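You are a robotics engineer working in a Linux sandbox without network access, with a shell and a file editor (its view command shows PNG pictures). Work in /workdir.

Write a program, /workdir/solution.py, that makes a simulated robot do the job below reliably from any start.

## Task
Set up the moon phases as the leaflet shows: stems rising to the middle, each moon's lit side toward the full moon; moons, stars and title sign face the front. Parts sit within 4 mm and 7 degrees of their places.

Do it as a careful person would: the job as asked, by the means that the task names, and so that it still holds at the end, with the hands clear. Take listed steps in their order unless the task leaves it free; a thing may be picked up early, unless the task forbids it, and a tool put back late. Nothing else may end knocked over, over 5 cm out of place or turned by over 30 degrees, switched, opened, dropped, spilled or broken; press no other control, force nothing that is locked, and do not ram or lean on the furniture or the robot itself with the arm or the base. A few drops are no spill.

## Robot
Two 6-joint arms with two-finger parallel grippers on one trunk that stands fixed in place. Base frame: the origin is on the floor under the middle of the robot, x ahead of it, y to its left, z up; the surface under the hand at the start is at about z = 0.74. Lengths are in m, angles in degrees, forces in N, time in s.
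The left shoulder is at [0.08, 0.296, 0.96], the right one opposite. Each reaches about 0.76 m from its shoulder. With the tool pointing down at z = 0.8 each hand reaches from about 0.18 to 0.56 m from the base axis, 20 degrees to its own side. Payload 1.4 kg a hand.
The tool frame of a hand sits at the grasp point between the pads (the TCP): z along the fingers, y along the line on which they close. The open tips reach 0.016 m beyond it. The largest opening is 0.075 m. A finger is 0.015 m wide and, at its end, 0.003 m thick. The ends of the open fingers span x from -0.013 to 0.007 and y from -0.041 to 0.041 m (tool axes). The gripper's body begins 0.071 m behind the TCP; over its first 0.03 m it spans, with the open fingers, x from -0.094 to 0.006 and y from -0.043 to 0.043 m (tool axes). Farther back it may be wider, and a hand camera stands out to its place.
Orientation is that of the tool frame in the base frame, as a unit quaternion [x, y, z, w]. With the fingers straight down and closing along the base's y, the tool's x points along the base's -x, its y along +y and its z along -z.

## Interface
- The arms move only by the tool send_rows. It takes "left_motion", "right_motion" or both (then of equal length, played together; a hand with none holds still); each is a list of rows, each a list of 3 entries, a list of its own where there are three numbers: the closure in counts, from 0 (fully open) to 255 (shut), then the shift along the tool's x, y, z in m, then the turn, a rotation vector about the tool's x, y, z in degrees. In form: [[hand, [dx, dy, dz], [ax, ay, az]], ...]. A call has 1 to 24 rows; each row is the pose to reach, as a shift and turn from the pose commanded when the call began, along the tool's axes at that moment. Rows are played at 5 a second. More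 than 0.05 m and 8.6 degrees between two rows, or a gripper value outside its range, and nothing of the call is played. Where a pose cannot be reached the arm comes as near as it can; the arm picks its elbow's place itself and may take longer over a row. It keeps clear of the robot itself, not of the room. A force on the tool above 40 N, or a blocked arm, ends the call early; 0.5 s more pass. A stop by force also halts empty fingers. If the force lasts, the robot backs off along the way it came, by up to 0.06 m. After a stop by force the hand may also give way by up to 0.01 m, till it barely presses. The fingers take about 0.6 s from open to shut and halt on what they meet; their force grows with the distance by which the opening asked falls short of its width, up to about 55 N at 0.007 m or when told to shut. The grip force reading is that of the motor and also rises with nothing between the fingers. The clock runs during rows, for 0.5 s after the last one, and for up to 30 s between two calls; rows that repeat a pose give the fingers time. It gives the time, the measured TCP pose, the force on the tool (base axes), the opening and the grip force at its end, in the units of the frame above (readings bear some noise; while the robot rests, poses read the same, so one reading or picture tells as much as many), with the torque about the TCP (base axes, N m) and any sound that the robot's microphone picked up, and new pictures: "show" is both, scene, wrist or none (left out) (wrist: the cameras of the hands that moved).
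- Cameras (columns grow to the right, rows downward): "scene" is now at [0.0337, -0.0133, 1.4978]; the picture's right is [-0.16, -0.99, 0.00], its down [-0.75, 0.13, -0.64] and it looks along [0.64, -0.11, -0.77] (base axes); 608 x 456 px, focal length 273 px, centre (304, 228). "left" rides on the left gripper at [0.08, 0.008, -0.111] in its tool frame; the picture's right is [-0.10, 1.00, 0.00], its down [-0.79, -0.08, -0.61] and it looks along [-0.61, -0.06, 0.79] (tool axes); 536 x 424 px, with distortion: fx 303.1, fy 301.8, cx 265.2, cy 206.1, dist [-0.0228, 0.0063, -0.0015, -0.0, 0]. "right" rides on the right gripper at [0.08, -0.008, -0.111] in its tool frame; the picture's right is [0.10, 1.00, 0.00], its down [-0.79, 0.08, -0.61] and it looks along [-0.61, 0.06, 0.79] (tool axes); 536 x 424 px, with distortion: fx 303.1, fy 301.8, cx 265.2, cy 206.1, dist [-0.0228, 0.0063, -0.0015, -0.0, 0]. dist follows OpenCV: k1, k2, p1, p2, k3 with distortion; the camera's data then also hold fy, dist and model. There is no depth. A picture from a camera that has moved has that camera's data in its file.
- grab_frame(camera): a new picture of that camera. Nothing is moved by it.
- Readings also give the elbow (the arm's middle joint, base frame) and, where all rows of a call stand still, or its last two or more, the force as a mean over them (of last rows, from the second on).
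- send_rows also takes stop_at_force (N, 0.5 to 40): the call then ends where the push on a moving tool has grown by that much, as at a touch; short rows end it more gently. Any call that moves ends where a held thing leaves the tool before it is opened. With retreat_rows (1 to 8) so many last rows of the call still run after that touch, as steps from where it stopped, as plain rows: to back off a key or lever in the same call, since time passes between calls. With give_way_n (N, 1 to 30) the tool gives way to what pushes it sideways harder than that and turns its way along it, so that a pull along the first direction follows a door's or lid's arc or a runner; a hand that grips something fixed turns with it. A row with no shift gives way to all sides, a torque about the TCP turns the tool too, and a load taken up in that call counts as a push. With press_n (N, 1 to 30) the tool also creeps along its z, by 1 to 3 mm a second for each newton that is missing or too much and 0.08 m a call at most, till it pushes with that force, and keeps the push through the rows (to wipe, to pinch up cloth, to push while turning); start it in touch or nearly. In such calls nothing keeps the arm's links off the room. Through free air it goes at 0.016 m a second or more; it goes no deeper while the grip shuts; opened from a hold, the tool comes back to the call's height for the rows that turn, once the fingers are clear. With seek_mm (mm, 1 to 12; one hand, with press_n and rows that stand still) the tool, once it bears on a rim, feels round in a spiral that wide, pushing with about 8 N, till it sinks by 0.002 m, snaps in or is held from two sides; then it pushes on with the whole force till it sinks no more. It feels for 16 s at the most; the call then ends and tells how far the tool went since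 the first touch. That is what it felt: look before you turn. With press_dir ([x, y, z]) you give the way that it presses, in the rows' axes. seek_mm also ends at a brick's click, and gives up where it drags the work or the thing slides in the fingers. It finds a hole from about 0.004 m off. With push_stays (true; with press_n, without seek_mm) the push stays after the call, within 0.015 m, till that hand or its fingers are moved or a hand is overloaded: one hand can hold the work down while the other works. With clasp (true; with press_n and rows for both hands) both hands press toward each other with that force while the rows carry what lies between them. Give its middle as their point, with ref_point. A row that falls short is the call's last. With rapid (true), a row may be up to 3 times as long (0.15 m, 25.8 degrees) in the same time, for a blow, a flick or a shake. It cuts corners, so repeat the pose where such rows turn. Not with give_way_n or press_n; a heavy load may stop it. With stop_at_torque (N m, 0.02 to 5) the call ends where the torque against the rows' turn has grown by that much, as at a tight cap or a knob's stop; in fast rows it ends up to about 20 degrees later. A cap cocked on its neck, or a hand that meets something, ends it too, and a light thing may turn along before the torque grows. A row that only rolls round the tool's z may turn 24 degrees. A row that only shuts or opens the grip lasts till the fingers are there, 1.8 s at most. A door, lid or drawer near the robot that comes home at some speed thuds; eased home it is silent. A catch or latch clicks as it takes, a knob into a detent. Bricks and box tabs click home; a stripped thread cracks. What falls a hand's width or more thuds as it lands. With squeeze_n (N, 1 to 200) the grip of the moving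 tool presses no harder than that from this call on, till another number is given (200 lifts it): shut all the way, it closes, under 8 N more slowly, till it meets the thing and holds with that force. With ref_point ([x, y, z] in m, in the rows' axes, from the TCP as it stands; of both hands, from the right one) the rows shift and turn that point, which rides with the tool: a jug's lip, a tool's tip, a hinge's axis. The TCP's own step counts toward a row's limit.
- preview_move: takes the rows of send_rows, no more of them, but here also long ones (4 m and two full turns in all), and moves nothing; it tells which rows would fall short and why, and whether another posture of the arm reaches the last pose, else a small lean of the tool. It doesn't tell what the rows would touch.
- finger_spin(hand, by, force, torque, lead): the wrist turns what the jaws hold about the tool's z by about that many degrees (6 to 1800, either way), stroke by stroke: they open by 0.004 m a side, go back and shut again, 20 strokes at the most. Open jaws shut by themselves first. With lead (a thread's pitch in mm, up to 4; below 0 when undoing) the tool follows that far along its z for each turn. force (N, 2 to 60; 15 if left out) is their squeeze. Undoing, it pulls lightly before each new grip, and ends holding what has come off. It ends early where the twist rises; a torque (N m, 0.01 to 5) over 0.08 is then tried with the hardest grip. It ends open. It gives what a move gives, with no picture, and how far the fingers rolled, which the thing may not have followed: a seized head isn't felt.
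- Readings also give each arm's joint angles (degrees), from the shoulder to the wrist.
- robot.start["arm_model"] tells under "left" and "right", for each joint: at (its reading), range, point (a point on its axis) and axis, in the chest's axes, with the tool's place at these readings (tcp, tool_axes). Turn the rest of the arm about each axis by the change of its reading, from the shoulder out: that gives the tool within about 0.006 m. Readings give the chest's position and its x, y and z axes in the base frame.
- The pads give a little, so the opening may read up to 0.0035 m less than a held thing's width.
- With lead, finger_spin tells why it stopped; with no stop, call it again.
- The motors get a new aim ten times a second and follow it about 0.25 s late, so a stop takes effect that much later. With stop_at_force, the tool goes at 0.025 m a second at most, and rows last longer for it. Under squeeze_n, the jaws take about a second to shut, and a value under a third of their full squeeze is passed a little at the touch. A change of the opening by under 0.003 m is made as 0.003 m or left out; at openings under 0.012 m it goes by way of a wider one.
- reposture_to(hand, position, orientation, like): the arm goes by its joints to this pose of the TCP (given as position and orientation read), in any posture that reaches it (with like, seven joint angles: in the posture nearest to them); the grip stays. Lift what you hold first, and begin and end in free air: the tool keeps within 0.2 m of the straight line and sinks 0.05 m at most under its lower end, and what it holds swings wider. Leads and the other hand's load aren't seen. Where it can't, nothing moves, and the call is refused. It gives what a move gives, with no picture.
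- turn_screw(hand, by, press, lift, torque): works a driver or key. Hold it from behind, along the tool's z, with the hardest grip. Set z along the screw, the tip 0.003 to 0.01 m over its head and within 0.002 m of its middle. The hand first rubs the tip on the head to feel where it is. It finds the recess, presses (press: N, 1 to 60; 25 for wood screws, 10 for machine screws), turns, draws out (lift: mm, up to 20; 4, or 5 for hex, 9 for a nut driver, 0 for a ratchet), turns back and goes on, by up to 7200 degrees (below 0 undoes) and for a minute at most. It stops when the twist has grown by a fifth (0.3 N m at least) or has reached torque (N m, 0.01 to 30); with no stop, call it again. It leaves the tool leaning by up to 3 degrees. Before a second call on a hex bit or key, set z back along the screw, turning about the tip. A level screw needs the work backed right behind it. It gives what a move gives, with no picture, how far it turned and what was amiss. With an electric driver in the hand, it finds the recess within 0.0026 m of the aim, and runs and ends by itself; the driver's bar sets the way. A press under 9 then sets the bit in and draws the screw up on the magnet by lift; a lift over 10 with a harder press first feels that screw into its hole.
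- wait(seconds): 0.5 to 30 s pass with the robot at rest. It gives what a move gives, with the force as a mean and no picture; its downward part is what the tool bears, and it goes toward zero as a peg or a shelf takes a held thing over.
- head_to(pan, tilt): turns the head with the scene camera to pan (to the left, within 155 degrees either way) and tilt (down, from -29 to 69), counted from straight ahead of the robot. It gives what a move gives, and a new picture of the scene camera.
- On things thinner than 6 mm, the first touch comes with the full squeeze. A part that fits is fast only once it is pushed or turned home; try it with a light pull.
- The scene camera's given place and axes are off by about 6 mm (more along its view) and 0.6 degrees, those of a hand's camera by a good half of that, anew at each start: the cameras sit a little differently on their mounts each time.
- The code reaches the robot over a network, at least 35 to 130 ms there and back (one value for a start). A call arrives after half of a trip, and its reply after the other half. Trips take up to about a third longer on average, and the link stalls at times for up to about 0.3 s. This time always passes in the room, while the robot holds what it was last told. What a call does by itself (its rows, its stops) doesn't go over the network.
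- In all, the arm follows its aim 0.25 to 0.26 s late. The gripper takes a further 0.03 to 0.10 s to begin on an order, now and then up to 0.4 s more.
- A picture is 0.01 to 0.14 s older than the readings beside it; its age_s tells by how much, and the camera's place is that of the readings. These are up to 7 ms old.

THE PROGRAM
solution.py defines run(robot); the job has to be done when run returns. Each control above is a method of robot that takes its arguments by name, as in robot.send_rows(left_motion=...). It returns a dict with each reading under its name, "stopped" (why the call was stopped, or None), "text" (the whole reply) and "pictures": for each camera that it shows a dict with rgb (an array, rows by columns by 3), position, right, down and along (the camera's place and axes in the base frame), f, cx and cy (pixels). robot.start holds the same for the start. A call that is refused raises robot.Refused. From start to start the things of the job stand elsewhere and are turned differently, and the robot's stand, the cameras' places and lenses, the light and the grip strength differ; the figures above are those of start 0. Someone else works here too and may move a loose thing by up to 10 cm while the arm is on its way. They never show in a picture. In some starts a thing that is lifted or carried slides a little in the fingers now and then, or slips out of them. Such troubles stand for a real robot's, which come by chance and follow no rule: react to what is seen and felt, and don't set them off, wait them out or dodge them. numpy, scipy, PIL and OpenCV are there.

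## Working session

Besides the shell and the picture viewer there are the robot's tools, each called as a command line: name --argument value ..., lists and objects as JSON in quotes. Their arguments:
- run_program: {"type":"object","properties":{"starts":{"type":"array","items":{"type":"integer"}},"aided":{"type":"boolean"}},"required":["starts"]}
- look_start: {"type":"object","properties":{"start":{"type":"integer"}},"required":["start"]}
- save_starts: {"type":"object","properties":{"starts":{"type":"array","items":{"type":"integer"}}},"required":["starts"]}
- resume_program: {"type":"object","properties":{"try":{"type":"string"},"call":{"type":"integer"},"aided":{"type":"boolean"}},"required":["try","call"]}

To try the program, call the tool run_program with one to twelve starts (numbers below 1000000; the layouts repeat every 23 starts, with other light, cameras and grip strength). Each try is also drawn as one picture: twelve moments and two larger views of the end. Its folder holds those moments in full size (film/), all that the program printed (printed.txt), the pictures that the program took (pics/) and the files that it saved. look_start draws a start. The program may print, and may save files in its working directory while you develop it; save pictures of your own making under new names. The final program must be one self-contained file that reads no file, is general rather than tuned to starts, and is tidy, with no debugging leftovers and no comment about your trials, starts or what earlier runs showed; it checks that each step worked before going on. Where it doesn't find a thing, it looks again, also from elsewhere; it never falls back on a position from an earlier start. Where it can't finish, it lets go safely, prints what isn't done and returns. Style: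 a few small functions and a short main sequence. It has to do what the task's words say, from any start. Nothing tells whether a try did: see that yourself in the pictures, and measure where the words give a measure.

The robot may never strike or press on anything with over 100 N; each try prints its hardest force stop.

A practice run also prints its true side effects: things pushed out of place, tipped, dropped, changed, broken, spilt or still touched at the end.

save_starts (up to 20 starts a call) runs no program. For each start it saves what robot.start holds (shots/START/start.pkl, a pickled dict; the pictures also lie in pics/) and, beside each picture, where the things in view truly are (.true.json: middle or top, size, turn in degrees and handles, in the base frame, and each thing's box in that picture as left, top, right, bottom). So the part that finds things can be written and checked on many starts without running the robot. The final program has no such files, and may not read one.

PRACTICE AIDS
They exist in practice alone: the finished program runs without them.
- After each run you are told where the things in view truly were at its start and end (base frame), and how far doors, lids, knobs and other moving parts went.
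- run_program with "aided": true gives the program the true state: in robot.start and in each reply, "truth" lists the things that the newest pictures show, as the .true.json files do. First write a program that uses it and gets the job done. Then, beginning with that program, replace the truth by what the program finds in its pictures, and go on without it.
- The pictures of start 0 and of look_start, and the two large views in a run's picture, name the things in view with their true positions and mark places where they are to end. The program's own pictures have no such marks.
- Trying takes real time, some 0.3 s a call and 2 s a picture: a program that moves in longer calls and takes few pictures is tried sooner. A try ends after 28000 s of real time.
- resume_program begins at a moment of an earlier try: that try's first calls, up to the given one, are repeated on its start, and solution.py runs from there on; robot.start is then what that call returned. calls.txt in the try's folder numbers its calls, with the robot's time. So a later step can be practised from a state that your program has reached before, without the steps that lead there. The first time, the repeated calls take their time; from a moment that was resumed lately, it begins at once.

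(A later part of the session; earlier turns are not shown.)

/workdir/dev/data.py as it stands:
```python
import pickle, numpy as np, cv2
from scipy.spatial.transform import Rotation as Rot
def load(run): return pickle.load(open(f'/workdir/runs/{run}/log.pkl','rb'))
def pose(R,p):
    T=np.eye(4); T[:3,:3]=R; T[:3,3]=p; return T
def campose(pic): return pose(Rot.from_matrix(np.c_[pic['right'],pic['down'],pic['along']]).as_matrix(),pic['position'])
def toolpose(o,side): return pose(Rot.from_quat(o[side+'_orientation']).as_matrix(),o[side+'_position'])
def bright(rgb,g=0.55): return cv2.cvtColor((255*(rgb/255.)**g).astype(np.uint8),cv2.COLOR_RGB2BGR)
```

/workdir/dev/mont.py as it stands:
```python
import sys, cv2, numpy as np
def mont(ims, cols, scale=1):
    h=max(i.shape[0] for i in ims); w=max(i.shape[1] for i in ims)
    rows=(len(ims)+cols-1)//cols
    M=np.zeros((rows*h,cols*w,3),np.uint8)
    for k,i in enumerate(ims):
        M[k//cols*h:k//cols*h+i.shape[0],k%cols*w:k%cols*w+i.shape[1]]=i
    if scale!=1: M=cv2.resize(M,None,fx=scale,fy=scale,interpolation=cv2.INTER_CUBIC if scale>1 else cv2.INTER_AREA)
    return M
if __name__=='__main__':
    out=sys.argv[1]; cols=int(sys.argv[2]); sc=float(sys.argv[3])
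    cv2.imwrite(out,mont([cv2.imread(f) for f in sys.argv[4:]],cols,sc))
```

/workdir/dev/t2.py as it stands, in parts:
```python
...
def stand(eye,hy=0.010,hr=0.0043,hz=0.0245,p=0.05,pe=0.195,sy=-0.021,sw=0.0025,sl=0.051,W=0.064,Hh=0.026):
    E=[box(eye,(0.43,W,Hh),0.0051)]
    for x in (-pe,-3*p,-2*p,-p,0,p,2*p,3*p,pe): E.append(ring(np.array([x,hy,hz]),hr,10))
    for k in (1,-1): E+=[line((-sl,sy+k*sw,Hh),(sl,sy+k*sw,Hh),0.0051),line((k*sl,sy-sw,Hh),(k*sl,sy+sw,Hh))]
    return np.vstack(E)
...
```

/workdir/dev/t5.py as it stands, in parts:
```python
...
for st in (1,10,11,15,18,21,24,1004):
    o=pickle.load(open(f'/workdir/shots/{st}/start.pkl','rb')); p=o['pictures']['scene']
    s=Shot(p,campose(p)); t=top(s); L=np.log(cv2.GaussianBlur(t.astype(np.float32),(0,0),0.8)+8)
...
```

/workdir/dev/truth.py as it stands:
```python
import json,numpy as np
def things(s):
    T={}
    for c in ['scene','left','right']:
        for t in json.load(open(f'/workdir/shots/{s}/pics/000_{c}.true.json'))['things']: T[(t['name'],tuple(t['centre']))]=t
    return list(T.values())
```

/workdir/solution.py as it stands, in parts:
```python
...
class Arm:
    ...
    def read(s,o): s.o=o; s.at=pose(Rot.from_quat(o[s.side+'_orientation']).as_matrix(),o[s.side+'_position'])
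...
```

View /workdir/v/a.png

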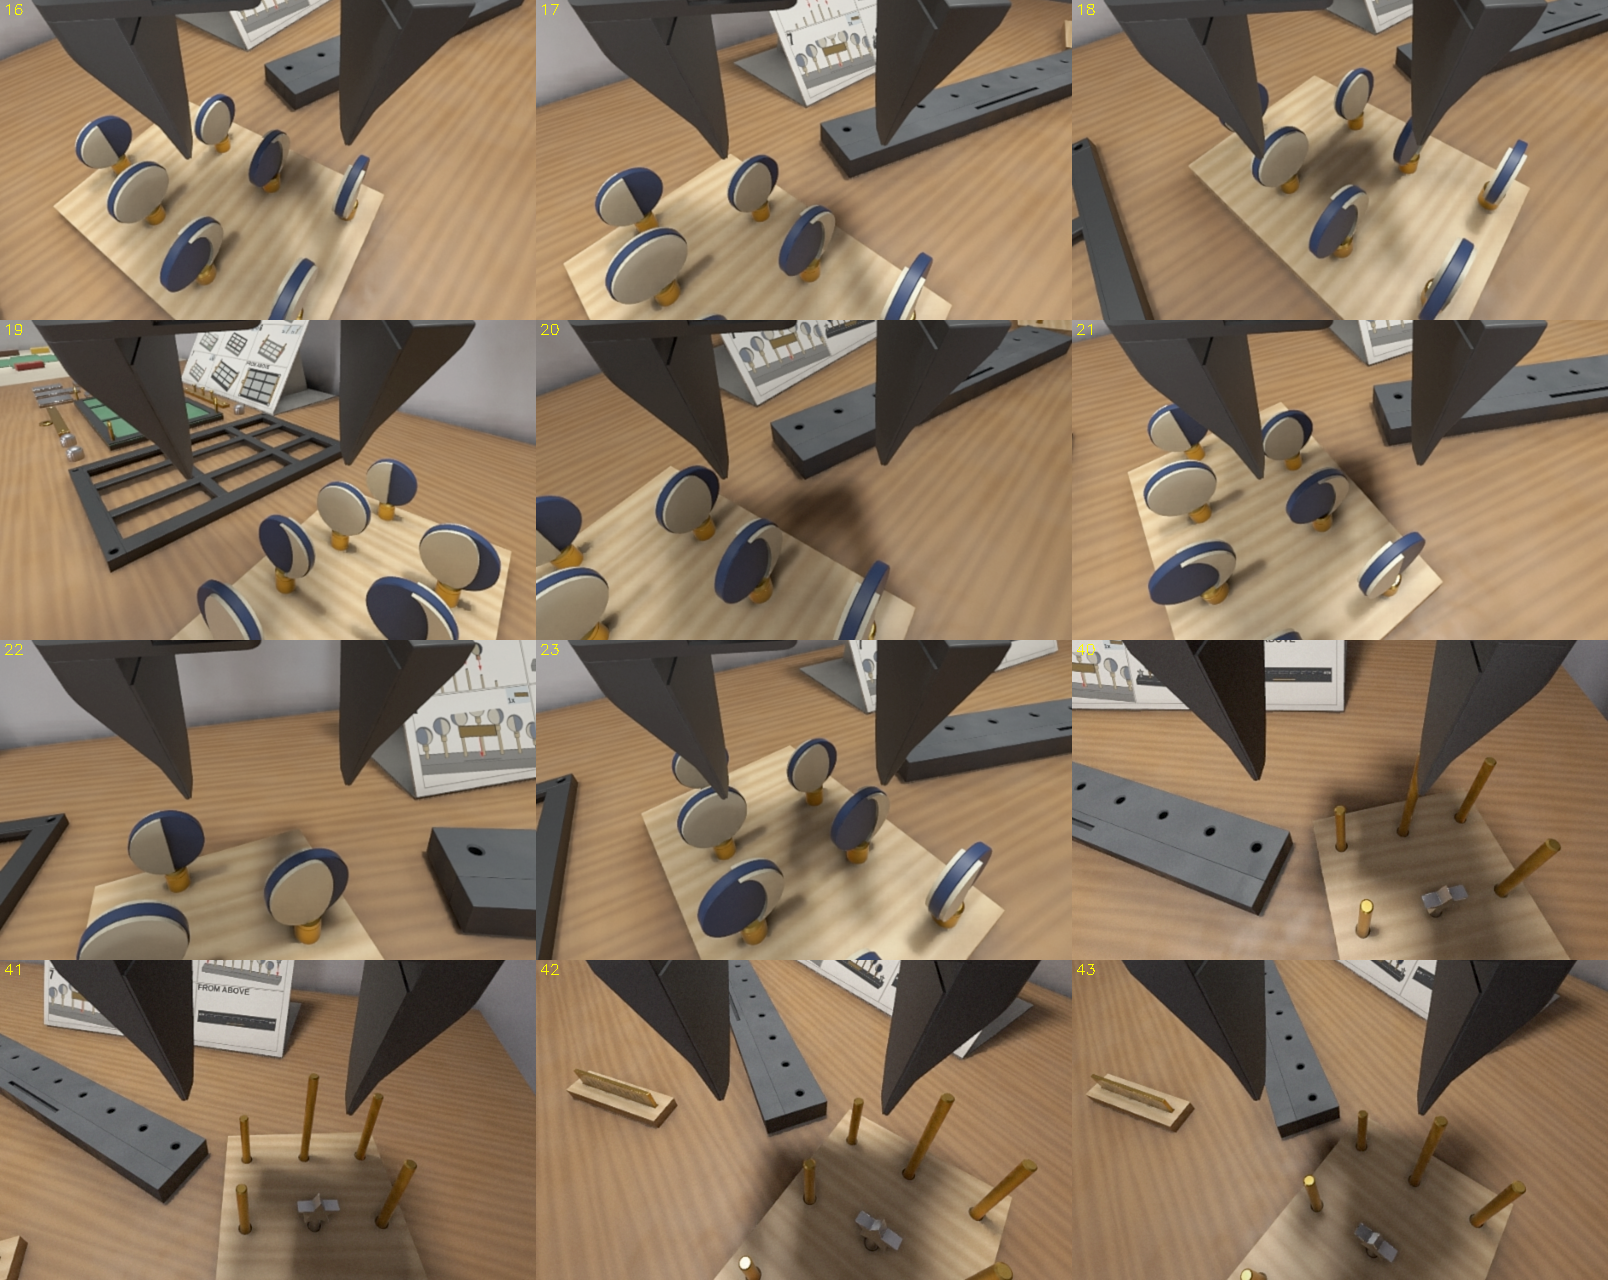

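```bash
cd /workdir; mkdir -p src; cat > src/a_geom.py <<'E'
"""Sets up the moon-phase display: stems, moons, stars and title sign, in the order of the leaflet.

The head camera gives a map of the table. The hand cameras give exact poses by fitting edge models of the
things to their pictures. Every grip and every insertion is looked at, corrected and checked.
Poses are 4x4 matrices; a part's origin is its foot, z runs up, x along its width and -y to its front.
"""
import itertools

import cv2
import numpy as np
from numpy.linalg import inv, norm
from scipy.optimize import linear_sum_assignment
from scipy.sparse import coo_matrix
from scipy.sparse.csgraph import dijkstra
from scipy.spatial import ConvexHull
from scipy.spatial.transform import Rotation

TABLE = 0.74
OPEN = 0.075


class Setback(Exception):
    """A step did not work out; the caller may look again and retry."""


# ---------------------------------------------------------------- poses

def shift(x=0.0, y=0.0, z=0.0):
    T = np.eye(4)
    T[:3, 3] = x, y, z
    return T


def turn(axis, degrees):
    i, j = {"x": (1, 2), "y": (2, 0), "z": (0, 1)}[axis]
    c, s = np.cos(np.radians(degrees)), np.sin(np.radians(degrees))
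    T = np.eye(4)
    T[i, i], T[i, j], T[j, i], T[j, j] = c, -s, s, c
    return T


def pose(rotation, position):
    T = shift(*position)
    T[:3, :3] = rotation.as_matrix()
    return T


def upright(x, y, z, yaw):
    return shift(x, y, z) @ turn("z", yaw)


def hand(yaw, tilt):
    """Fingers down, then tilted forward, away from the camera, toward the heading yaw."""
    return turn("z", yaw) @ turn("y", 180 - tilt)


def put(T, points):
    return np.asarray(points) @ T[:3, :3].T + T[:3, 3]


def nudge(step):
    return pose(Rotation.from_rotvec(step[3:]), step[:3])


def between(A, B):
    """Shift and rotation vector that lead from A to B, in the axes of A."""
    D = inv(A) @ B
    return np.r_[D[:3, 3], Rotation.from_matrix(D[:3, :3]).as_rotvec()]


def yaw_of(T):
    return np.degrees(np.arctan2(T[1, 0], T[0, 0]))


def lean_of(T):
    return np.degrees(np.arccos(np.clip(T[2, 2], -1, 1)))


def wrap(degrees, period=360):
    return (degrees + period / 2) % period - period / 2


def lattice(*axes):
    return np.stack(np.meshgrid(*axes, indexing="ij"), -1).reshape(-1, len(axes))


def span(low, high, step):
    return np.linspace(low, high, int(np.ceil(abs(high - low) / step - 1e-6)) + 1)


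# ---------------------------------------------------------------- arm and gripper

JOINT_LOW = np.array([-145, -88, 14, -88, -88, -118])
JOINT_HIGH = np.array([145, 118, 175, 88, 88, 118])


def tool_pose(side, q):
    """Forward kinematics; side is 1 for the left arm and -1 for the right one."""
    return (shift(0.06, 0.3 * side, 0.96) @ turn("z", q[0]) @ shift(0.02) @ turn("y", q[1])
            @ shift(z=0.264) @ turn("y", q[2]) @ shift(-0.06, 0, 0.245) @ turn("y", q[3])
            @ shift(z=0.074) @ turn("x", q[4]) @ turn("z", q[5]) @ shift(0.044, 0, 0.1662))


def joints(side, T):
    """Inverse kinematics, elbow up, for one pose or a stack of them."""
    R = T[..., :3, :3]
    wrist = T[..., :3, 3] - R @ [0.044, 0, 0.1662] - [0.06, 0.3 * side, 0.96]
    heading = np.arctan2(wrist[..., 1], wrist[..., 0])
    c, s, z = np.cos(heading), np.sin(heading), R[..., 2]
    pitch = np.arctan2(z[..., 0] * c + z[..., 1] * s, z[..., 2]) % (2 * np.pi)
    swing = np.arcsin(np.clip(z[..., 0] * s - z[..., 1] * c, -1, 1))
    axis = np.stack([np.cos(pitch) * c, np.cos(pitch) * s, -np.sin(pitch)], -1)
    roll = np.arctan2(-(R[..., 1] * axis).sum(-1), (R[..., 0] * axis).sum(-1))
    out = np.hypot(wrist[..., 0], wrist[..., 1]) - 0.02 - 0.074 * np.sin(pitch)
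    high = wrist[..., 2] - 0.074 * np.cos(pitch)
    upper, fore = 0.264, np.hypot(0.245, 0.06)
    bend = np.arccos(np.clip((out ** 2 + high ** 2 - upper ** 2 - fore ** 2) / (2 * upper * fore), -1, 1))
    shoulder = np.arctan2(out, high) - np.arctan2(fore * np.sin(bend), upper + fore * np.cos(bend))
    elbow = bend + np.arctan2(0.06, 0.245)
    return np.degrees(np.stack([heading, shoulder, elbow, pitch - shoulder - elbow, swing, roll], -1))


def ease(side, T):
    """Degrees to the nearest joint limit; the stretched elbow counts as a wide limit."""
    q = joints(side, T)
    return np.minimum(np.minimum(q - JOINT_LOW, JOINT_HIGH - q).min(-1), (q[..., 2] - 30) / 2)


def prism(outline):
    """Corners of a finger piece, from (x, z, thickness) in mm."""
    return np.array([(x, y, z) for x, z, thick in outline for y in (0, thick)]) / 1000


FINGER = [prism([(7, 16, 3), (-4, 16, 3), (-33, -16, 9), (7, -16, 9)]),
          prism([(7, -16, 9), (-33, -16, 9), (-56, -40, 14), (7, -55, 25), (7, -71, 25), (-56, -71, 25)]),
          prism([(-56, -40, 14), (-94, -56, 14), (-94, -71, 14), (-56, -71, 25)])]
BODY = [lattice((-0.094, 0.006), (-0.043, 0.043), (-0.101, -0.071)),
        lattice((-0.094, 0.006), (-0.05, 0.05), (-0.26, -0.101)),
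        lattice((0.064, 0.106), (-0.024, 0.024), (-0.14, -0.1)),
        lattice((0.0, 0.08), (-0.02, 0.02), (-0.15, -0.115))]
FINGER_FACES = [np.unique(ConvexHull(piece).equations.round(6), axis=0) for piece in FINGER]
BODY_FACES = [np.unique(ConvexHull(piece).equations.round(6), axis=0) for piece in BODY]


def finger_corners(gap):
    return [(piece + [0, gap / 2, 0]) * [1, sign, 1] for piece in FINGER for sign in (1, -1)]


def clearance(T, gap, cloud, load=None):
    """Distance from the gripper at T, and from the corners of its load, to the table and to a point cloud."""
    corners = np.vstack(finger_corners(gap) + BODY + ([] if load is None else [load]))
    room = min(put(T, corners)[:, 2].min() - TABLE, 0.05)
    P = put(inv(T), cloud)
    P = P[((P > corners.min(0) - 0.05) & (P < corners.max(0) + 0.05)).all(1)]
    if not len(P):
        return room
    folded = np.c_[P[:, 0], abs(P[:, 1]) - gap / 2, P[:, 2]]
    for points, solids in ((folded, FINGER_FACES), (P, BODY_FACES)):
        for faces in solids:
            room = min(room, (points @ faces[:, :3].T + faces[:, 3]).max(1).min())
    if load is not None:
        room = min(room, norm(P[:, None] - load[None], axis=2).min())
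    return room
E
cat > src/b_vision.py <<'E'


# ---------------------------------------------------------------- pictures and edge models

class Shot:
    """A picture with its camera's pose; free marks the pixels that nothing known hides."""

    def __init__(self, picture):
        axes = np.c_[picture["right"], picture["down"], picture["along"]]
        self.camera = pose(Rotation.from_matrix(axes), picture["position"])
        self.focal = np.array([picture["f"], picture.get("fy", picture["f"])])
        self.centre = np.array([picture["cx"], picture["cy"]])
        self.lens = picture.get("dist", np.zeros(5))
        self.rgb = cv2.GaussianBlur(picture["rgb"].astype(np.float32), (0, 0), 0.7)
        self.free = np.pad(np.ones(np.array(self.rgb.shape[:2]) - 6, np.uint8), 3)

    def pixels(self, T, points):
        X = put(inv(self.camera) @ T, points)
        u = X[..., :2] / np.maximum(X[..., 2:], 0.01)
        x, y, r = u[..., :1], u[..., 1:], np.minimum((u * u).sum(-1, keepdims=True), 4)
        k1, k2, p1, p2 = self.lens[:4]
        skew = np.concatenate([2 * p1 * x * y + p2 * (r + 2 * x * x), p1 * (r + 2 * y * y) + 2 * p2 * x * y], -1)
        return np.clip((u * (1 + k1 * r + k2 * r * r) + skew) * self.focal + self.centre, -5000, 5000)

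    def eye(self, T):
        return (inv(T) @ self.camera)[:3, 3]

    def without(self, T, solids):
        """The same picture with the outlines of convex solids hidden."""
        other = object.__new__(Shot)
        other.__dict__.update(self.__dict__, free=self.free.copy())
        for solid in solids:
            outline = cv2.convexHull(self.pixels(T, solid).round().astype(np.int32))
            cv2.fillConvexPoly(other.free, outline, 0)
            cv2.polylines(other.free, [outline], True, 0, 6)
        return other


def sample(image, pixels):
    rows = pixels.astype(np.float32).reshape(len(pixels), -1, 2)
    return cv2.remap(image, rows, None, cv2.INTER_LINEAR).reshape(pixels.shape[:-1] + image.shape[2:])


def tones(rgb):
    """Lightness and two colour ratios that do not change with shade: green to red and blue to green."""
    log = np.log(rgb + 8)
    return np.stack([log.mean(-1), log[..., 1] - log[..., 0], log[..., 2] - log[..., 1]], -1)


def line(a, b, step=0.003):
    """Edge points, each a position and a direction."""
    a, b = np.array(a, float), np.array(b, float)
    count = max(2, round(norm(b - a) / step))
    return np.c_[a + np.outer((np.arange(count) + 0.5) / count, b - a), np.tile((b - a) / norm(b - a), (count, 1))]


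def arc(centre, radius, degrees, u=(1, 0, 0), v=(0, 1, 0)):
    c, s = np.cos(np.radians(degrees))[:, None], np.sin(np.radians(degrees))[:, None]
    return np.c_[centre + radius * (c * u + s * v), c * v - s * u]


def hole(x, y, z, radius):
    return arc(np.array([x, y, z]), radius, np.arange(0, 360, 30))


def box(eye, size, step=0.005):
    """The visible edges of a box that stands on z = 0."""
    x, y, z = size[0] / 2, size[1] / 2, size[2]
    corners, faces = [(-x, -y), (x, -y), (x, y), (-x, y)], [eye[1] < -y, eye[0] > x, eye[1] > y, eye[0] < -x]
    edges = []
    for i in range(4):
        a, b = corners[i], corners[(i + 1) % 4]
        edges.append(line([*a, z], [*b, z], step))
        if faces[i]:
            edges.append(line([*a, 0], [*b, 0], step))
        if faces[i] or faces[i - 1]:
            edges.append(line([*a, 0], [*a, z], step))
    return np.vstack(edges)


def rod(eye, radius, low, high, foot=False, top=False, step=0.003):
    """The outline of a cylinder round z."""
    near = np.r_[eye[:2], 0] / norm(eye[:2])
    across, k = np.cross([0, 0, 1], near), min(radius / norm(eye[:2]), 1)
    sides = [radius * (k * near + sign * np.sqrt(1 - k * k) * across) for sign in (1, -1)]
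    edges = [line(side + [0, 0, low], side + [0, 0, high], step) for side in sides]
    if foot:
        edges.append(arc(np.array([0, 0, low]), radius, span(-50, 50, 20), near, across))
    if top:
        edges.append(arc(np.array([0, 0, high]), radius, span(-50, 50, 20), -near, across))
    return np.vstack(edges)


def moved(T, edges):
    return np.c_[put(T, edges[:, :3]), edges[:, 3:] @ T[:3, :3].T]


def edge_pixels(shot, T, edges):
    at = shot.pixels(T, edges[:, :3])
    along = shot.pixels(T, edges[:, :3] + 1e-4 * edges[:, 3:]) - at
    along /= norm(along, axis=1, keepdims=True) + 1e-12
    return at, along, np.c_[-along[:, 1], along[:, 0]]


def find_edges(shot, T, edges, reach):
    """For each model point the picture's edge next to it: its pixel, normal and weight, and what is in view."""
    at, along, across = edge_pixels(shot, T, edges)
    offsets = span(-reach - 1.5, reach + 1.5, 0.5)
    strip = at[:, None] + offsets[:, None] * across[:, None]
    profile = sum(sample(shot.rgb, strip + k * along[:, None]) for k in (-1.2, 0, 1.2)) / 3
    slope = norm((profile[:, 4:] - profile[:, :-4]) / (profile.mean(1, keepdims=True) + 12), axis=2) / 2
    offsets, middle = offsets[3:-3], slope[:, 1:-1]
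    peaks = (middle >= slope[:, :-2]) & (middle > slope[:, 2:])
    merit = peaks * np.minimum(middle, 0.25) * np.exp(-(offsets / reach) ** 2)
    rows, best = np.arange(len(edges)), merit.argmax(1)
    a, b, c = (slope[rows, best + k] for k in range(3))
    offset = offsets[best] + np.clip(0.25 * (a - c) / np.minimum(a - 2 * b + c, -1e-9), -0.5, 0.5)
    in_view = sample(shot.free, at[:, None])[:, 0] > 0
    weight = in_view * (merit.max(1) > 0) * np.clip((b - 0.025) / 0.06, 0, 1)
    return at + offset[:, None] * across, across, weight, in_view


def fit(views, model, T, spread, reaches=(8, 5, 3, 2, 2), start=None):
    """Refines the pose T of an edge model in one or more pictures.

    spread is how far T may be off (m and degrees, along its own axes). Gives the pose and the share of
    the visible model that lies on edges.
    """
    prior, T = T, T if start is None else start
    stiffness = np.diag(1 / np.r_[spread[:3], np.radians(spread[3:])] ** 2) * 2
    for reach in reaches:
        edges = [model(shot.eye(T)) for shot in views]
        found = [find_edges(shot, T, e, reach) for shot, e in zip(views, edges)]
        weight, in_view = (np.concatenate([f[k] for f in found]) for k in (2, 3))

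        def misses(M):
            return np.concatenate([((shot.pixels(M, e[:, :3]) - f[0]) * f[1]).sum(1)
                                   for shot, e, f in zip(views, edges, found)])
        for _ in range(4):
            miss = misses(T)
            J = np.stack([misses(T @ nudge(step)) - miss for step in np.eye(6) * 1e-5], 1) / 1e-5
            w = weight / (1 + (miss / (0.4 * reach)) ** 2) ** 2
            T = T @ nudge(-np.linalg.solve(J.T @ (J * w[:, None]) + stiffness,
                                           J.T @ (w * miss) + stiffness @ between(prior, T)))
    return T, (weight * (abs(miss) < 1)).sum() / max(in_view.sum(), 25)


def sweep(shot, model, T, reach, turns=(0,), zooms=(1,)):
    """Slides the model over the picture, up to reach pixels; gives the best pose for each turn and zoom."""
    log = np.log(cv2.GaussianBlur(shot.rgb, (0, 0), 1.0) + 12)
    gx, gy = cv2.Sobel(log, -1, 1, 0) / 8, cv2.Sobel(log, -1, 0, 1) / 8
    maps = np.stack([norm(gx * np.cos(a) + gy * np.sin(a), axis=2) for a in np.arange(8) * np.pi / 8])
    maps = np.clip(maps - 0.7 * np.roll(maps, 4, 0), 0, 0.07) / 0.07 - 0.3
    maps = np.stack([cv2.dilate(m, np.ones((3, 3))) for m in maps]) * shot.free
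    maps = np.pad(maps, [(0, 0)] + [(2 * reach, 2 * reach)] * 2)
    edges, size, results = model(shot.eye(T)), 2 * reach + 1, []
    for angle, zoom in itertools.product(turns, zooms):
        M = turn("z", angle) @ inv(shot.camera) @ T
        M[:3, 3] /= zoom
        at, _, across = edge_pixels(shot, shot.camera @ M, edges)
        bins = (np.arctan2(across[:, 1], across[:, 0]) * 8 / np.pi).round().astype(int) % 8
        at = at.round().astype(int) + reach
        inside = ((at >= 0) & (at < np.array(shot.free.shape[::-1]) + 2 * reach)).all(1)
        if inside.any():
            votes = sum(maps[k, v:v + size, u:u + size] for k, (u, v) in zip(bins[inside], at[inside]))
            slide = np.array(np.unravel_index(votes.argmax(), votes.shape))[::-1] - reach
            M[:2, 3] += slide / shot.focal * np.median(put(M, edges[inside, :3])[:, 2])
            results.append((votes.max(), shot.camera @ M))
    return [M for _, M in sorted(results, key=lambda r: -r[0])]
E
cat > dev/t7.py <<'E'
import sys,pickle; sys.path.insert(0,'/workdir/dev')
exec(open('/workdir/src/a_geom.py').read()); exec(open('/workdir/src/b_vision.py').read())
from data import load,toolpose
from mont import mont
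L=load('008_start1'); ims=[]
for i in (1,2,35):
    t,s,o=L[i]; im=cv2.cvtColor(o['pictures'][s]['rgb'],cv2.COLOR_RGB2BGR); im=(255*(im/255.)**0.7).astype(np.uint8)
    if i==35:
        sh=Shot(o['pictures'][s]); T=toolpose(o,'right')
        for piece in finger_corners(o['right_finger_gap'])+BODY:
            cv2.polylines(im,[cv2.convexHull(sh.pixels(T,piece).round().astype(np.int32))],True,(0,255,0),1)
    ims.append(cv2.rotate(im[:330],cv2.ROTATE_180))
cv2.imwrite('/workdir/v/a.png',mont(ims,2,1.5))
E
python dev/t7.py
```

```text
(no output)
```

View /workdir/v/a.png

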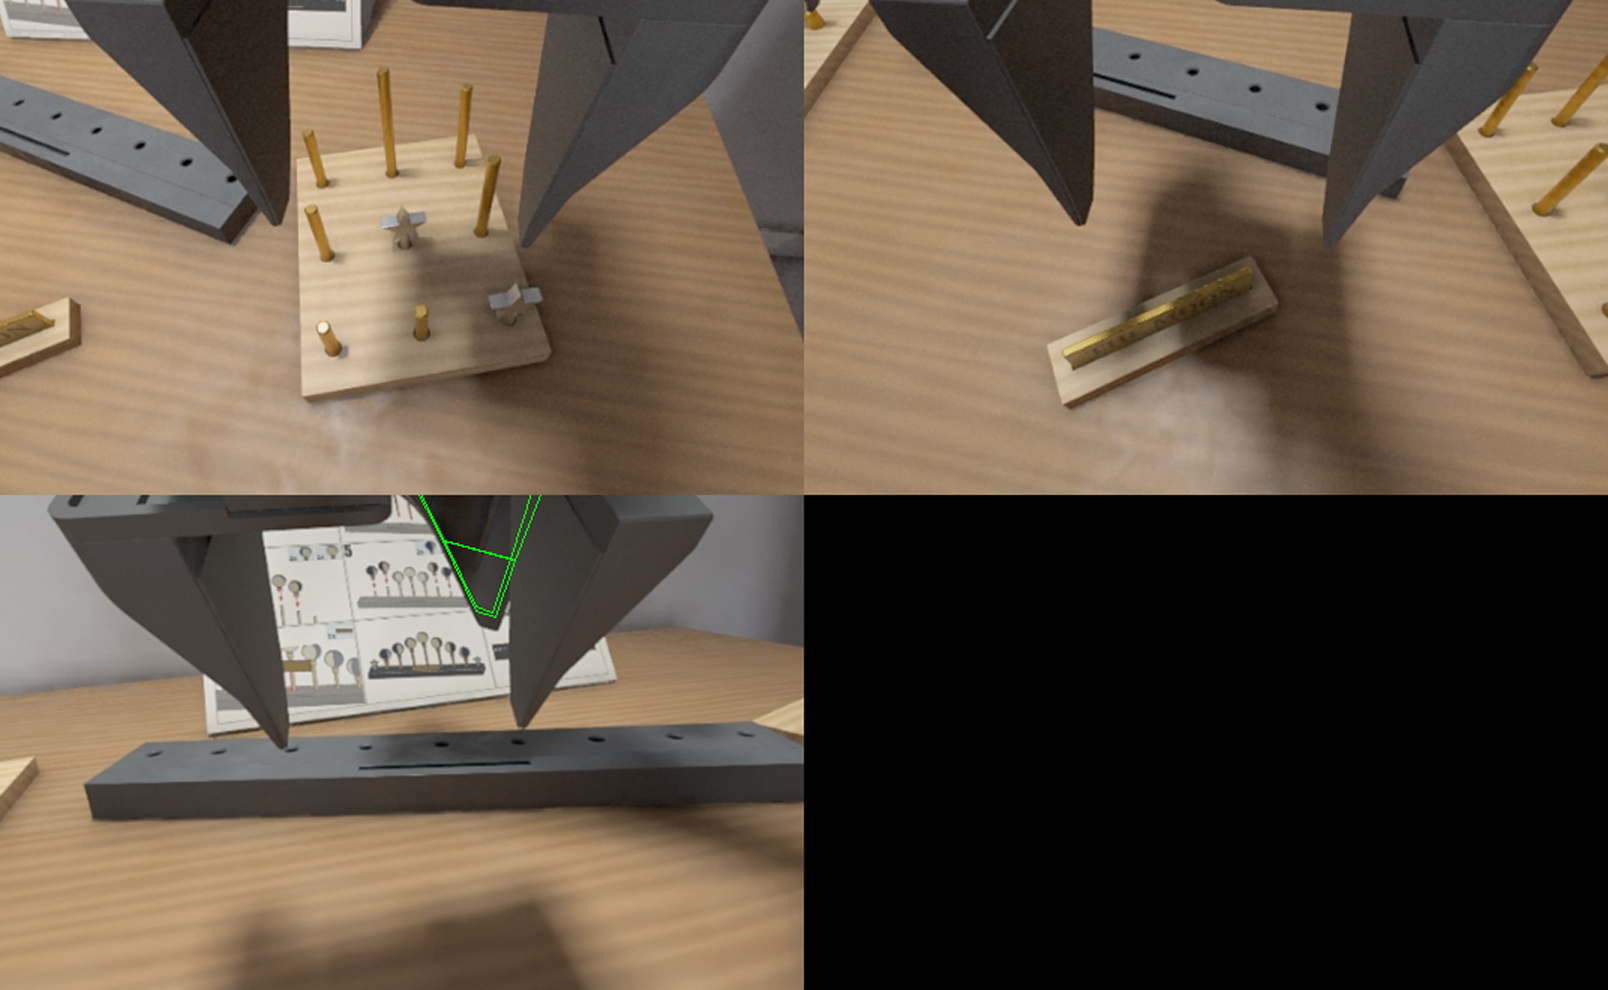

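```bash
cd /workdir; cat > src/c_things.py <<'E'


# ---------------------------------------------------------------- the things of the kit

class Thing:
    """Something that stands on the table, rests on another thing or rides in a hand."""

    def __init__(self, name):
        self.name, self.on, self.local = name, None, None

    @property
    def pose(self):
        return self.local if self.on is None else self.on.pose @ self.local


class Board(Thing):
    """The stand, a rack or the slotted block; marks are the edges of its holes and slots."""

    def __init__(self, name, size, marks=()):
        super().__init__(name)
        self.size, self.marks = size, list(marks)
        self.points = lattice(*[span(-s / 2, s / 2, 0.008) for s in size[:2]], size[2:])

    def edges(self, eye):
        return np.vstack([box(eye, self.size)] + self.marks)


def face_grips(height, width, tilts, offsets=(0,)):
    return [(shift(x, 0, height) @ hand(yaw, tilt), width) for yaw in (0, 180) for tilt in tilts for x in offsets]


class Stem(Thing):
    period, depth = 0, 0.018

    def __init__(self, length):
        super().__init__(f"{length * 1000:.0f} mm stem")
        self.length = length
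        self.points = lattice((-0.003, 0.003), (-0.003, 0.003), span(0, length, 0.005))
        self.solids = [lattice((-0.004, 0.004), (-0.004, 0.004), (0, length))]
        self.grips = [(shift(z=length - below) @ hand(yaw, tilt), 0.008) for yaw in range(0, 360, 15)
                      for tilt in range(20, 61, 5) for below in (0.012, 0.028) if length - below > 0.03]

    def edges(self, eye, low=0.0):
        return rod(eye, 0.004, low, self.length, foot=low == 0, top=True)


class Star(Thing):
    period, depth, middle = 180, 0.018, 0.040

    def __init__(self):
        super().__init__("star")
        angles, radii = np.radians(90 + 36 * np.arange(10)), np.tile([0.0158, 0.007], 5)
        self.outline = np.c_[radii * np.cos(angles), np.zeros(10), self.middle + radii * np.sin(angles)]
        self.solids = [np.vstack([self.outline + [0, y, 0] for y in (-0.003, 0.003)]),
                       lattice((-0.004, 0.004), (-0.004, 0.004), (0, 0.03))]
        self.points = np.vstack([self.solids[0], lattice((-0.003, 0.003), (-0.003, 0.003), span(0, 0.03, 0.005))])
        self.grips = face_grips(self.middle + 0.002, 0.006, range(0, 56, 5))

    def edges(self, eye, low=0.0):
        near = np.array([0, 0.003 * np.sign(eye[1]), 0])
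        edges = [rod(eye, 0.004, low, 0.025, foot=low == 0)]
        for i, (a, b) in enumerate(zip(self.outline, np.roll(self.outline, -1, 0))):
            if i not in (4, 5):
                edges.append(line(a + near, b + near, 0.002))
                if np.cross([0, 1, 0], b - a) @ (eye - a) > 0:
                    edges += [line(a - near, b - near, 0.002), line(a - near, a + near, 0.002)]
        return np.vstack(edges)


class Moon(Thing):
    """terminator is where the lit part begins, in radii along x: -1 for the full moon."""
    depth, middle, radius = 0.011, 0.037, 0.022

    def __init__(self, name, terminator):
        super().__init__(name)
        self.terminator, self.period = terminator, 180 if terminator == -1 else 360
        rim = self.rim(np.arange(0, 360, 15), 0)[:, :3]
        self.solids = [np.vstack([rim + [0, y, 0] for y in (-0.0045, 0.0045)]),
                       lattice((-0.006, 0.006), (-0.006, 0.006), (0, 0.016))]
        inner = lattice(span(-0.012, 0.012, 0.008), (-0.0045, 0.0045), self.middle + span(-0.012, 0.012, 0.008))
        self.points = np.vstack(self.solids + [inner])
        self.grips = face_grips(self.middle + 0.009, 0.009, range(0, 56, 5))
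        self.grips += [(shift(z=self.middle) @ hand(yaw, tilt), 0.044)
                       for yaw in (90, -90) for tilt in range(15, 56, 5)]

    def rim(self, degrees, y, radius=radius):
        return arc(np.array([0, y, self.middle]), radius, degrees, v=(0, 0, 1))

    def edges(self, eye, low=0.0):
        near, angles = np.sign(eye[1]), np.arange(-68, 249, 8)
        outward = np.c_[np.cos(np.radians(angles)), np.zeros(len(angles)), np.sin(np.radians(angles))]
        facing = outward @ (eye - [0, 0, self.middle]) > self.radius
        lit = (outward[:, 0] > 0) | (self.terminator == -1)
        edges = [rod(eye, 0.007, 0, 0.012, foot=True, step=0.002), self.rim(angles[facing], -0.003 * near),
                 self.rim(angles[facing == lit], 0.003 * near), self.rim(angles[lit & ~facing], 0.0045 * near, 0.0215)]
        return np.vstack(edges)


class Sign(Thing):
    period, depth, size = 360, 0.008, (0.1, 0.004, 0.028)

    def __init__(self):
        super().__init__("title sign")
        self.points = lattice(span(-0.05, 0.05, 0.005), (-0.002, 0.002), (0, 0.014, 0.028))
        self.solids = [lattice((-0.05, 0.05), (-0.002, 0.002), (0, 0.028))]
        self.grips = face_grips(0.026, 0.004, range(0, 31, 5), (-0.02, 0, 0.02))

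    def edges(self, eye, low=0.0):
        edges = box(eye, self.size, 0.003)
        return edges[edges[:, 2] >= low]


HOLE_Y, SLOT_Y, STAND_TOP = 0.010, -0.021, 0.026
STEMS = [(0.116, 0, (0, 1)), (0.094, 0.05, (1, 0)), (0.094, -0.05, (1, 1)), (0.072, 0.1, (-1, 0)),
         (0.072, -0.1, (-1, 1)), (0.05, 0.15, (0, -1)), (0.05, -0.15, (-1, -1))]
STARS = [(-0.195, (0, 0)), (0.195, (1, -1))]
MOONS = [("full moon", -1), ("gibbous moon", -0.5), ("half moon", 0), ("crescent moon", 0.5)]


class Kit:
    """All things and where they are believed to be. A part's place is its goal in the stand's frame."""

    def __init__(self):
        slot = [line((-0.051, SLOT_Y + y, STAND_TOP), (0.051, SLOT_Y + y, STAND_TOP)) for y in (-0.0025, 0.0025)]
        holes = [hole(x, HOLE_Y, STAND_TOP - 0.0015, 0.0043) for x in [s[1] for s in STEMS] + [s[0] for s in STARS]]
        self.stand = Board("stand", (0.43, 0.064, STAND_TOP), slot + holes)
        self.stem_rack = Board("stem rack", (0.15, 0.185, 0.018))
        self.moon_rack = Board("moon rack", (0.15, 0.22, 0.014))
        self.block = Board("slotted block", (0.12, 0.032, 0.014))
        self.leaflet = Thing("leaflet")
        self.boards = [self.stand, self.stem_rack, self.moon_rack, self.block]
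        self.stems, self.stars, self.moons, self.sign = [], [], [], Sign()
        for length, x, cell in STEMS:
            self.stems.append(self.racked(Stem(length), x, cell))
            moon = Moon(*MOONS[round(abs(x) / 0.05)])
            moon.stem = self.stems[-1]
            moon.place = moon.stem.place @ upright(0, 0, length - Moon.depth, 180 * (x > 0))
            self.moons.append(moon)
        self.stars = [self.racked(Star(), x, cell) for x, cell in STARS]
        self.sign.on, self.sign.local = self.block, shift(z=0.006)
        self.sign.place = shift(0, SLOT_Y, STAND_TOP - Sign.depth)
        self.parts = self.stems + self.moons + self.stars + [self.sign]

    def racked(self, part, x, cell):
        part.on, part.local = self.stem_rack, shift(0.055 * cell[0], 0.065 * cell[1] - 0.0025, 0.004)
        part.place = shift(x, HOLE_Y, STAND_TOP - part.depth)
        return part

    def model(self, board, skip=None):
        """Edge model of a board with the parts that are on it."""
        parts = [p for p in self.parts if p.on is board and p is not skip]

        def edges(eye):
            return np.vstack([board.edges(eye)] + [
                moved(p.local, p.edges(put(inv(p.local), eye), board.size[2] - p.local[2, 3] + 0.002)) for p in parts])
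        return edges

    def cloud(self, *skip):
        """Points on all that a hand must keep clear of, the robot's own front plate included."""
        things = [t for t in self.boards + self.parts + [self.leaflet] if t not in skip and t.local is not None]
        plate = lattice((0.11, 0.135, 0.16), span(-0.42, 0.42, 0.015), (0.8, 0.85, 0.9))
        return np.vstack([put(t.pose, t.points) for t in things] + [plate])
E
cat > src/d_survey.py <<'E'


# ---------------------------------------------------------------- map of the table

CELL = 0.0025
MAP_X, MAP_Y = np.arange(0.15, 0.9, CELL), np.arange(-0.7, 0.7, CELL)


def table_map(shot, height):
    """The picture as seen from straight above: its tones, less those of the bare table."""
    spots = lattice(MAP_X, MAP_Y, [TABLE + height]).reshape(len(MAP_X), len(MAP_Y), 3)
    pixels = shot.pixels(np.eye(4), spots)
    tone = tones(sample(shot.rgb, pixels))
    middle = (abs(spots[..., 0] - 0.42) < 0.22) & (abs(spots[..., 1]) < 0.4)
    return (tone - np.median(tone[middle], 0)) * sample(shot.free, pixels)[..., None]


def rectangle(likeness, size, border=0.0125):
    """The place and yaw at which a rectangle stands out best from its border, and by how much."""
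    inner = np.round(np.array(size[:2]) / CELL / 2).astype(int) * 2 + 1
    outer, best = inner + 2 * round(border / CELL), (-1, None)
    middle = np.array(likeness.shape[::-1]) / 2
    for yaw in range(-180, 0, 3):
        warp = cv2.getRotationMatrix2D(tuple(middle), -yaw, 1) + [[0, 0, 300 - middle[0]], [0, 0, 300 - middle[1]]]
        turned = cv2.warpAffine(likeness.astype(np.float32), warp, (600, 600))
        inside, whole = (cv2.boxFilter(turned, -1, tuple(box_size[::-1]), normalize=False) for box_size in (inner, outer))
        score = inside / inner.prod() - (whole - inside) / (outer.prod() - inner.prod())
        _, top, _, at = cv2.minMaxLoc(score.astype(np.float32))
        if top > best[0]:
            column, row = cv2.invertAffineTransform(warp) @ [*at, 1]
            best = top, upright(MAP_X[0] + row * CELL, MAP_Y[0] + column * CELL, TABLE, yaw)
    return best


def footprint(T, size, margin=0.0):
    local = put(inv(T), lattice(MAP_X, MAP_Y, [TABLE]))[:, :2]
    return (abs(local) < np.array(size[:2]) / 2 + margin).all(1).reshape(len(MAP_X), len(MAP_Y))


def find_leaflet(kit, tone):
    """The leaflet is the large white patch; its lower edge stands on the table and it leans back from there."""
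    paper = ((tone[..., 0] > 0.15) & (tone[..., 1] > 0.17) & (tone[..., 2] > 0.2)).astype(np.uint8)
    paper[:, abs(MAP_Y) > 0.45] = 0
    count, labels, stats, _ = cv2.connectedComponentsWithStats(cv2.morphologyEx(paper, cv2.MORPH_OPEN, np.ones((3, 3))))
    if count < 2 or stats[1:, cv2.CC_STAT_AREA].max() < 1500:
        return np.zeros(paper.shape, bool)
    rows, columns = np.nonzero(labels == 1 + stats[1:, cv2.CC_STAT_AREA].argmax())
    hull = cv2.convexHull(np.c_[columns, rows].astype(np.int32))
    corners = cv2.approxPolyDP(hull, 4, True)[:, 0]
    corners = np.c_[MAP_X[corners[:, 1]], MAP_Y[corners[:, 0]]]
    sides = [(a, b) for a, b in zip(corners, np.roll(corners, -1, 0)) if abs(a - b)[1] > max(0.2, abs(a - b)[0])]
    a, b = sorted(min(sides, key=lambda s: s[0][0] + s[1][0]), key=lambda p: -p[1])
    kit.leaflet.local = upright(*(a + b) / 2, TABLE, np.degrees(np.arctan2(*(b - a)[::-1])))
    kit.leaflet.points = put(turn("x", -20), lattice(span(-0.225, 0.225, 0.012), [0], span(0, 0.29, 0.012)))
    return cv2.dilate(cv2.fillConvexPoly(np.zeros_like(paper), hull, 1), np.ones((5, 5))) > 0


def level(T):
    return upright(T[0, 3], T[1, 3], TABLE, yaw_of(T))


def settle_board(kit, shot, board, T):
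    """Fits a board both ways round; a board seen before keeps its way."""
    ways = [T, T @ turn("z", 180)]
    if board.local is not None:
        ways = [min(ways, key=lambda M: abs(wrap(yaw_of(M) - yaw_of(board.local))))]
    elif board in (kit.block, kit.moon_rack):
        ways = [T]
    fits = [fit([shot], kit.model(board), M, [0.01, 0.01, 0.002, 0.3, 0.3, 3], (3, 2, 2)) for M in ways]
    T, quality = max(fits, key=lambda f: f[1])
    board.local = level(T)


def map_table(kit, shot):
    """Finds the leaflet and the boards in a picture of the head camera; gives those that it misses."""
    missing, taken = [], find_leaflet(kit, table_map(shot, 0))
    tone = table_map(shot, 0.016)
    grey, blue = tone[..., 1], tone[..., 2]
    pale, brass = np.clip(grey / 0.1, 0, 1), np.clip(-blue / 0.15, 0, 1)
    slate = np.clip((grey - 0.12) / 0.12, 0, 1) * (tone[..., 0] < 0.2)
    left = np.clip(0.5 + MAP_Y / 0.2, 0.3, 1)
    for board, likeness in ((kit.stand, slate), (kit.moon_rack, pale * left), (kit.stem_rack, np.maximum(pale, brass)),
                            (kit.block, np.maximum(pale * (blue < 0.15), brass))):
        score, T = rectangle(likeness * ~taken, board.size)
        board.score = score
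        if score < 0.4:
            missing.append(board)
            continue
        settle_board(kit, shot, board, T)
        taken |= footprint(board.local, board.size, 0.008)
    return missing
E
cat > dev/lib.py <<'E'
import glob,sys,pickle
sys.path.insert(0,'/workdir/dev')
for f in sorted(glob.glob('/workdir/src/*.py')): exec(compile(open(f).read(),f,'exec'))
from mont import mont
np.set_printoptions(suppress=True,precision=2,linewidth=160)
def canvas(s,z=1,g=0.7):
    im=cv2.cvtColor((255*(s.rgb/255.)**g).astype(np.uint8),cv2.COLOR_RGB2BGR); im[s.free==0]=im[s.free==0]*0.7
    return cv2.resize(im,None,fx=z,fy=z,interpolation=cv2.INTER_CUBIC)
def draw(im,s,T,E,z=1,col=(0,255,0)):
    for u in s.pixels(T,E[:,:3]):
        if abs(u).max()<2000: cv2.circle(im,tuple(((u+0.5)*z*16-8).astype(int)),9,col,-1,cv2.LINE_AA,4)
    return im
E
cat > dev/t8.py <<'E'
exec(open('/workdir/dev/lib.py').read())
from truth import things
import time
ims=[]
for st in list(range(23))+[24,27,46,50,101,1004]:
    o=pickle.load(open(f'/workdir/shots/{st}/start.pkl','rb')); s=Shot(o['pictures']['scene']); k=Kit(); t0=time.time()
    m=map_table(k,s); tr=[t for t in things(st) if t['name']=='slate stand']
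    e=[] if not tr or k.stand.local is None else np.r_[(k.stand.local[:2,3]-tr[0]['centre'][:2])*1000,wrap(yaw_of(k.stand.local)-tr[0]['yaw'])]
    print(st,np.round([b.score for b in k.boards],2),e,[round(yaw_of(b.local)) for b in k.boards if b.local is not None],round(time.time()-t0,1))
    im=canvas(s,g=1)
    for b in k.boards:
        if b.local is not None: draw(im,s,b.pose,k.model(b)(s.eye(b.pose)))
    if k.leaflet.local is not None: draw(im,s,k.leaflet.pose,k.leaflet.points[::3],col=(0,0,255))
    im=im[90:390,90:520].copy(); cv2.putText(im,str(st),(3,14),0,0.5,(0,255,255),1); ims.append(im)
cv2.imwrite('/workdir/v/a.png',mont(ims[:24],4,0.9))
E
python dev/t8.py
```

```text
0 [0.86 0.45 0.62 0.58] [ 7.   -3.22 -0.79] [-83, 0, -179, -100] 0.7
1 [0.86 0.63 0.68 0.62] [ 2.09  5.35 -0.87] [-107, 89, -81, -58] 0.7
2 [0.63 0.55 0.64 0.52] [ 6.77 25.23 -0.95] [-91, -179, -90, -67] 0.7
3 [0.91 0.55 0.64 0.62] [ 4.21 -0.72 -0.2 ] [-78, -180, -179, -59] 0.7
4 [0.85 0.68 0.7  0.69] [10.92  6.08 -0.64] [-89, 0, -82, -121] 0.7
5 [0.81 0.54 0.56 0.62] [4.34 2.41 0.07] [-17, -1, -95, -57] 0.7
6 [0.91 0.53 0.66 0.61] [13.39 -1.17  0.19] [-99, 88, -92, -68] 0.7
7 [0.84 0.57 0.59 0.49] [-9.86 -0.57 -0.38] [-21, 179, -82, -72] 0.7
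8 [0.9  0.52 0.62 0.55] [  7.95 -11.02   0.59] [87, -179, -90, -78] 0.7
9 [0.91 0.6  0.7  0.43] [-4.69  1.73 -0.41] [-75, 91, -89, -126] 0.7
10 [0.87 0.47 0.71 0.7 ] [0.7  1.9  0.33] [-95, -180, -75, -100] 0.7
11 [0.85 0.56 0.7  0.66] [ 2.5  12.77 -0.32] [-85, 91, -76, -179] 0.7
12 [0.86 0.52 0.6  0.69] [-0.39 -9.13 -0.35] [89, 0, -87, -67] 0.7
13 [0.71 0.6  0.6  0.62] [ 4.98 -3.63  0.08] [106, 179, -109, -101] 0.7
14 [0.88 0.71 0.6  0.62] [  3.57 -12.65  -0.26] [-76, 90, -67, -128] 0.8
15 [0.89 0.52 0.71 0.63] [-3.05 -8.97 -0.75] [102, 91, -97, -99] 0.7
16 [0.92 0.61 0.64 0.6 ] [15.95 -8.78 -0.08] [84, 179, -57, -54] 0.7
17 [0.86 0.61 0.46 0.57] [-10.99   5.22   0.21] [-96, -89, -102, -97] 0.7
18 [0.88 0.68 0.67 0.61] [ 0.92  4.31 -0.74] [-93, 179, -79, -89] 0.7
19 [0.87 0.49 0.66 0.84] [-0.03 -8.14 -0.13] [15, 0, -99, 179] 0.7
20 [0.83 0.65 0.7  0.61] [12.94 -0.29  0.11] [13, 178, -82, -114] 0.7
21 [0.88 0.49 0.66 0.62] [ 2.75 -3.23 -1.01] [-91, -180, -84, -73] 0.8
22 [0.91 0.62 0.58 0.64] [1.14 4.74 0.07] [-84, -180, -82, -87] 0.7
24 [0.88 0.67 0.63 0.62] [ 3.24 25.37  0.12] [-106, 90, -80, -57] 0.7
27 [0.86 0.67 0.69 0.69] [ 10.65 -12.23  -0.54] [-89, 89, -82, -121] 0.7
46 [0.86 0.61 0.62 0.61] [-2.49 -5.06 -0.69] [-83, -179, -63, -100] 0.7
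50 [0.88 0.63 0.58 0.67] [0.35 2.1  0.01] [-88, -179, -180, -121] 0.7
101 [0.89 0.67 0.71 0.43] [-5.33  8.02  0.16] [-76, 91, -89, -123] 0.7
1004 [0.87 0.52 0.69 0.65] [ 8.78 -1.36  0.18] [103, 0, -96, -99] 0.7
```

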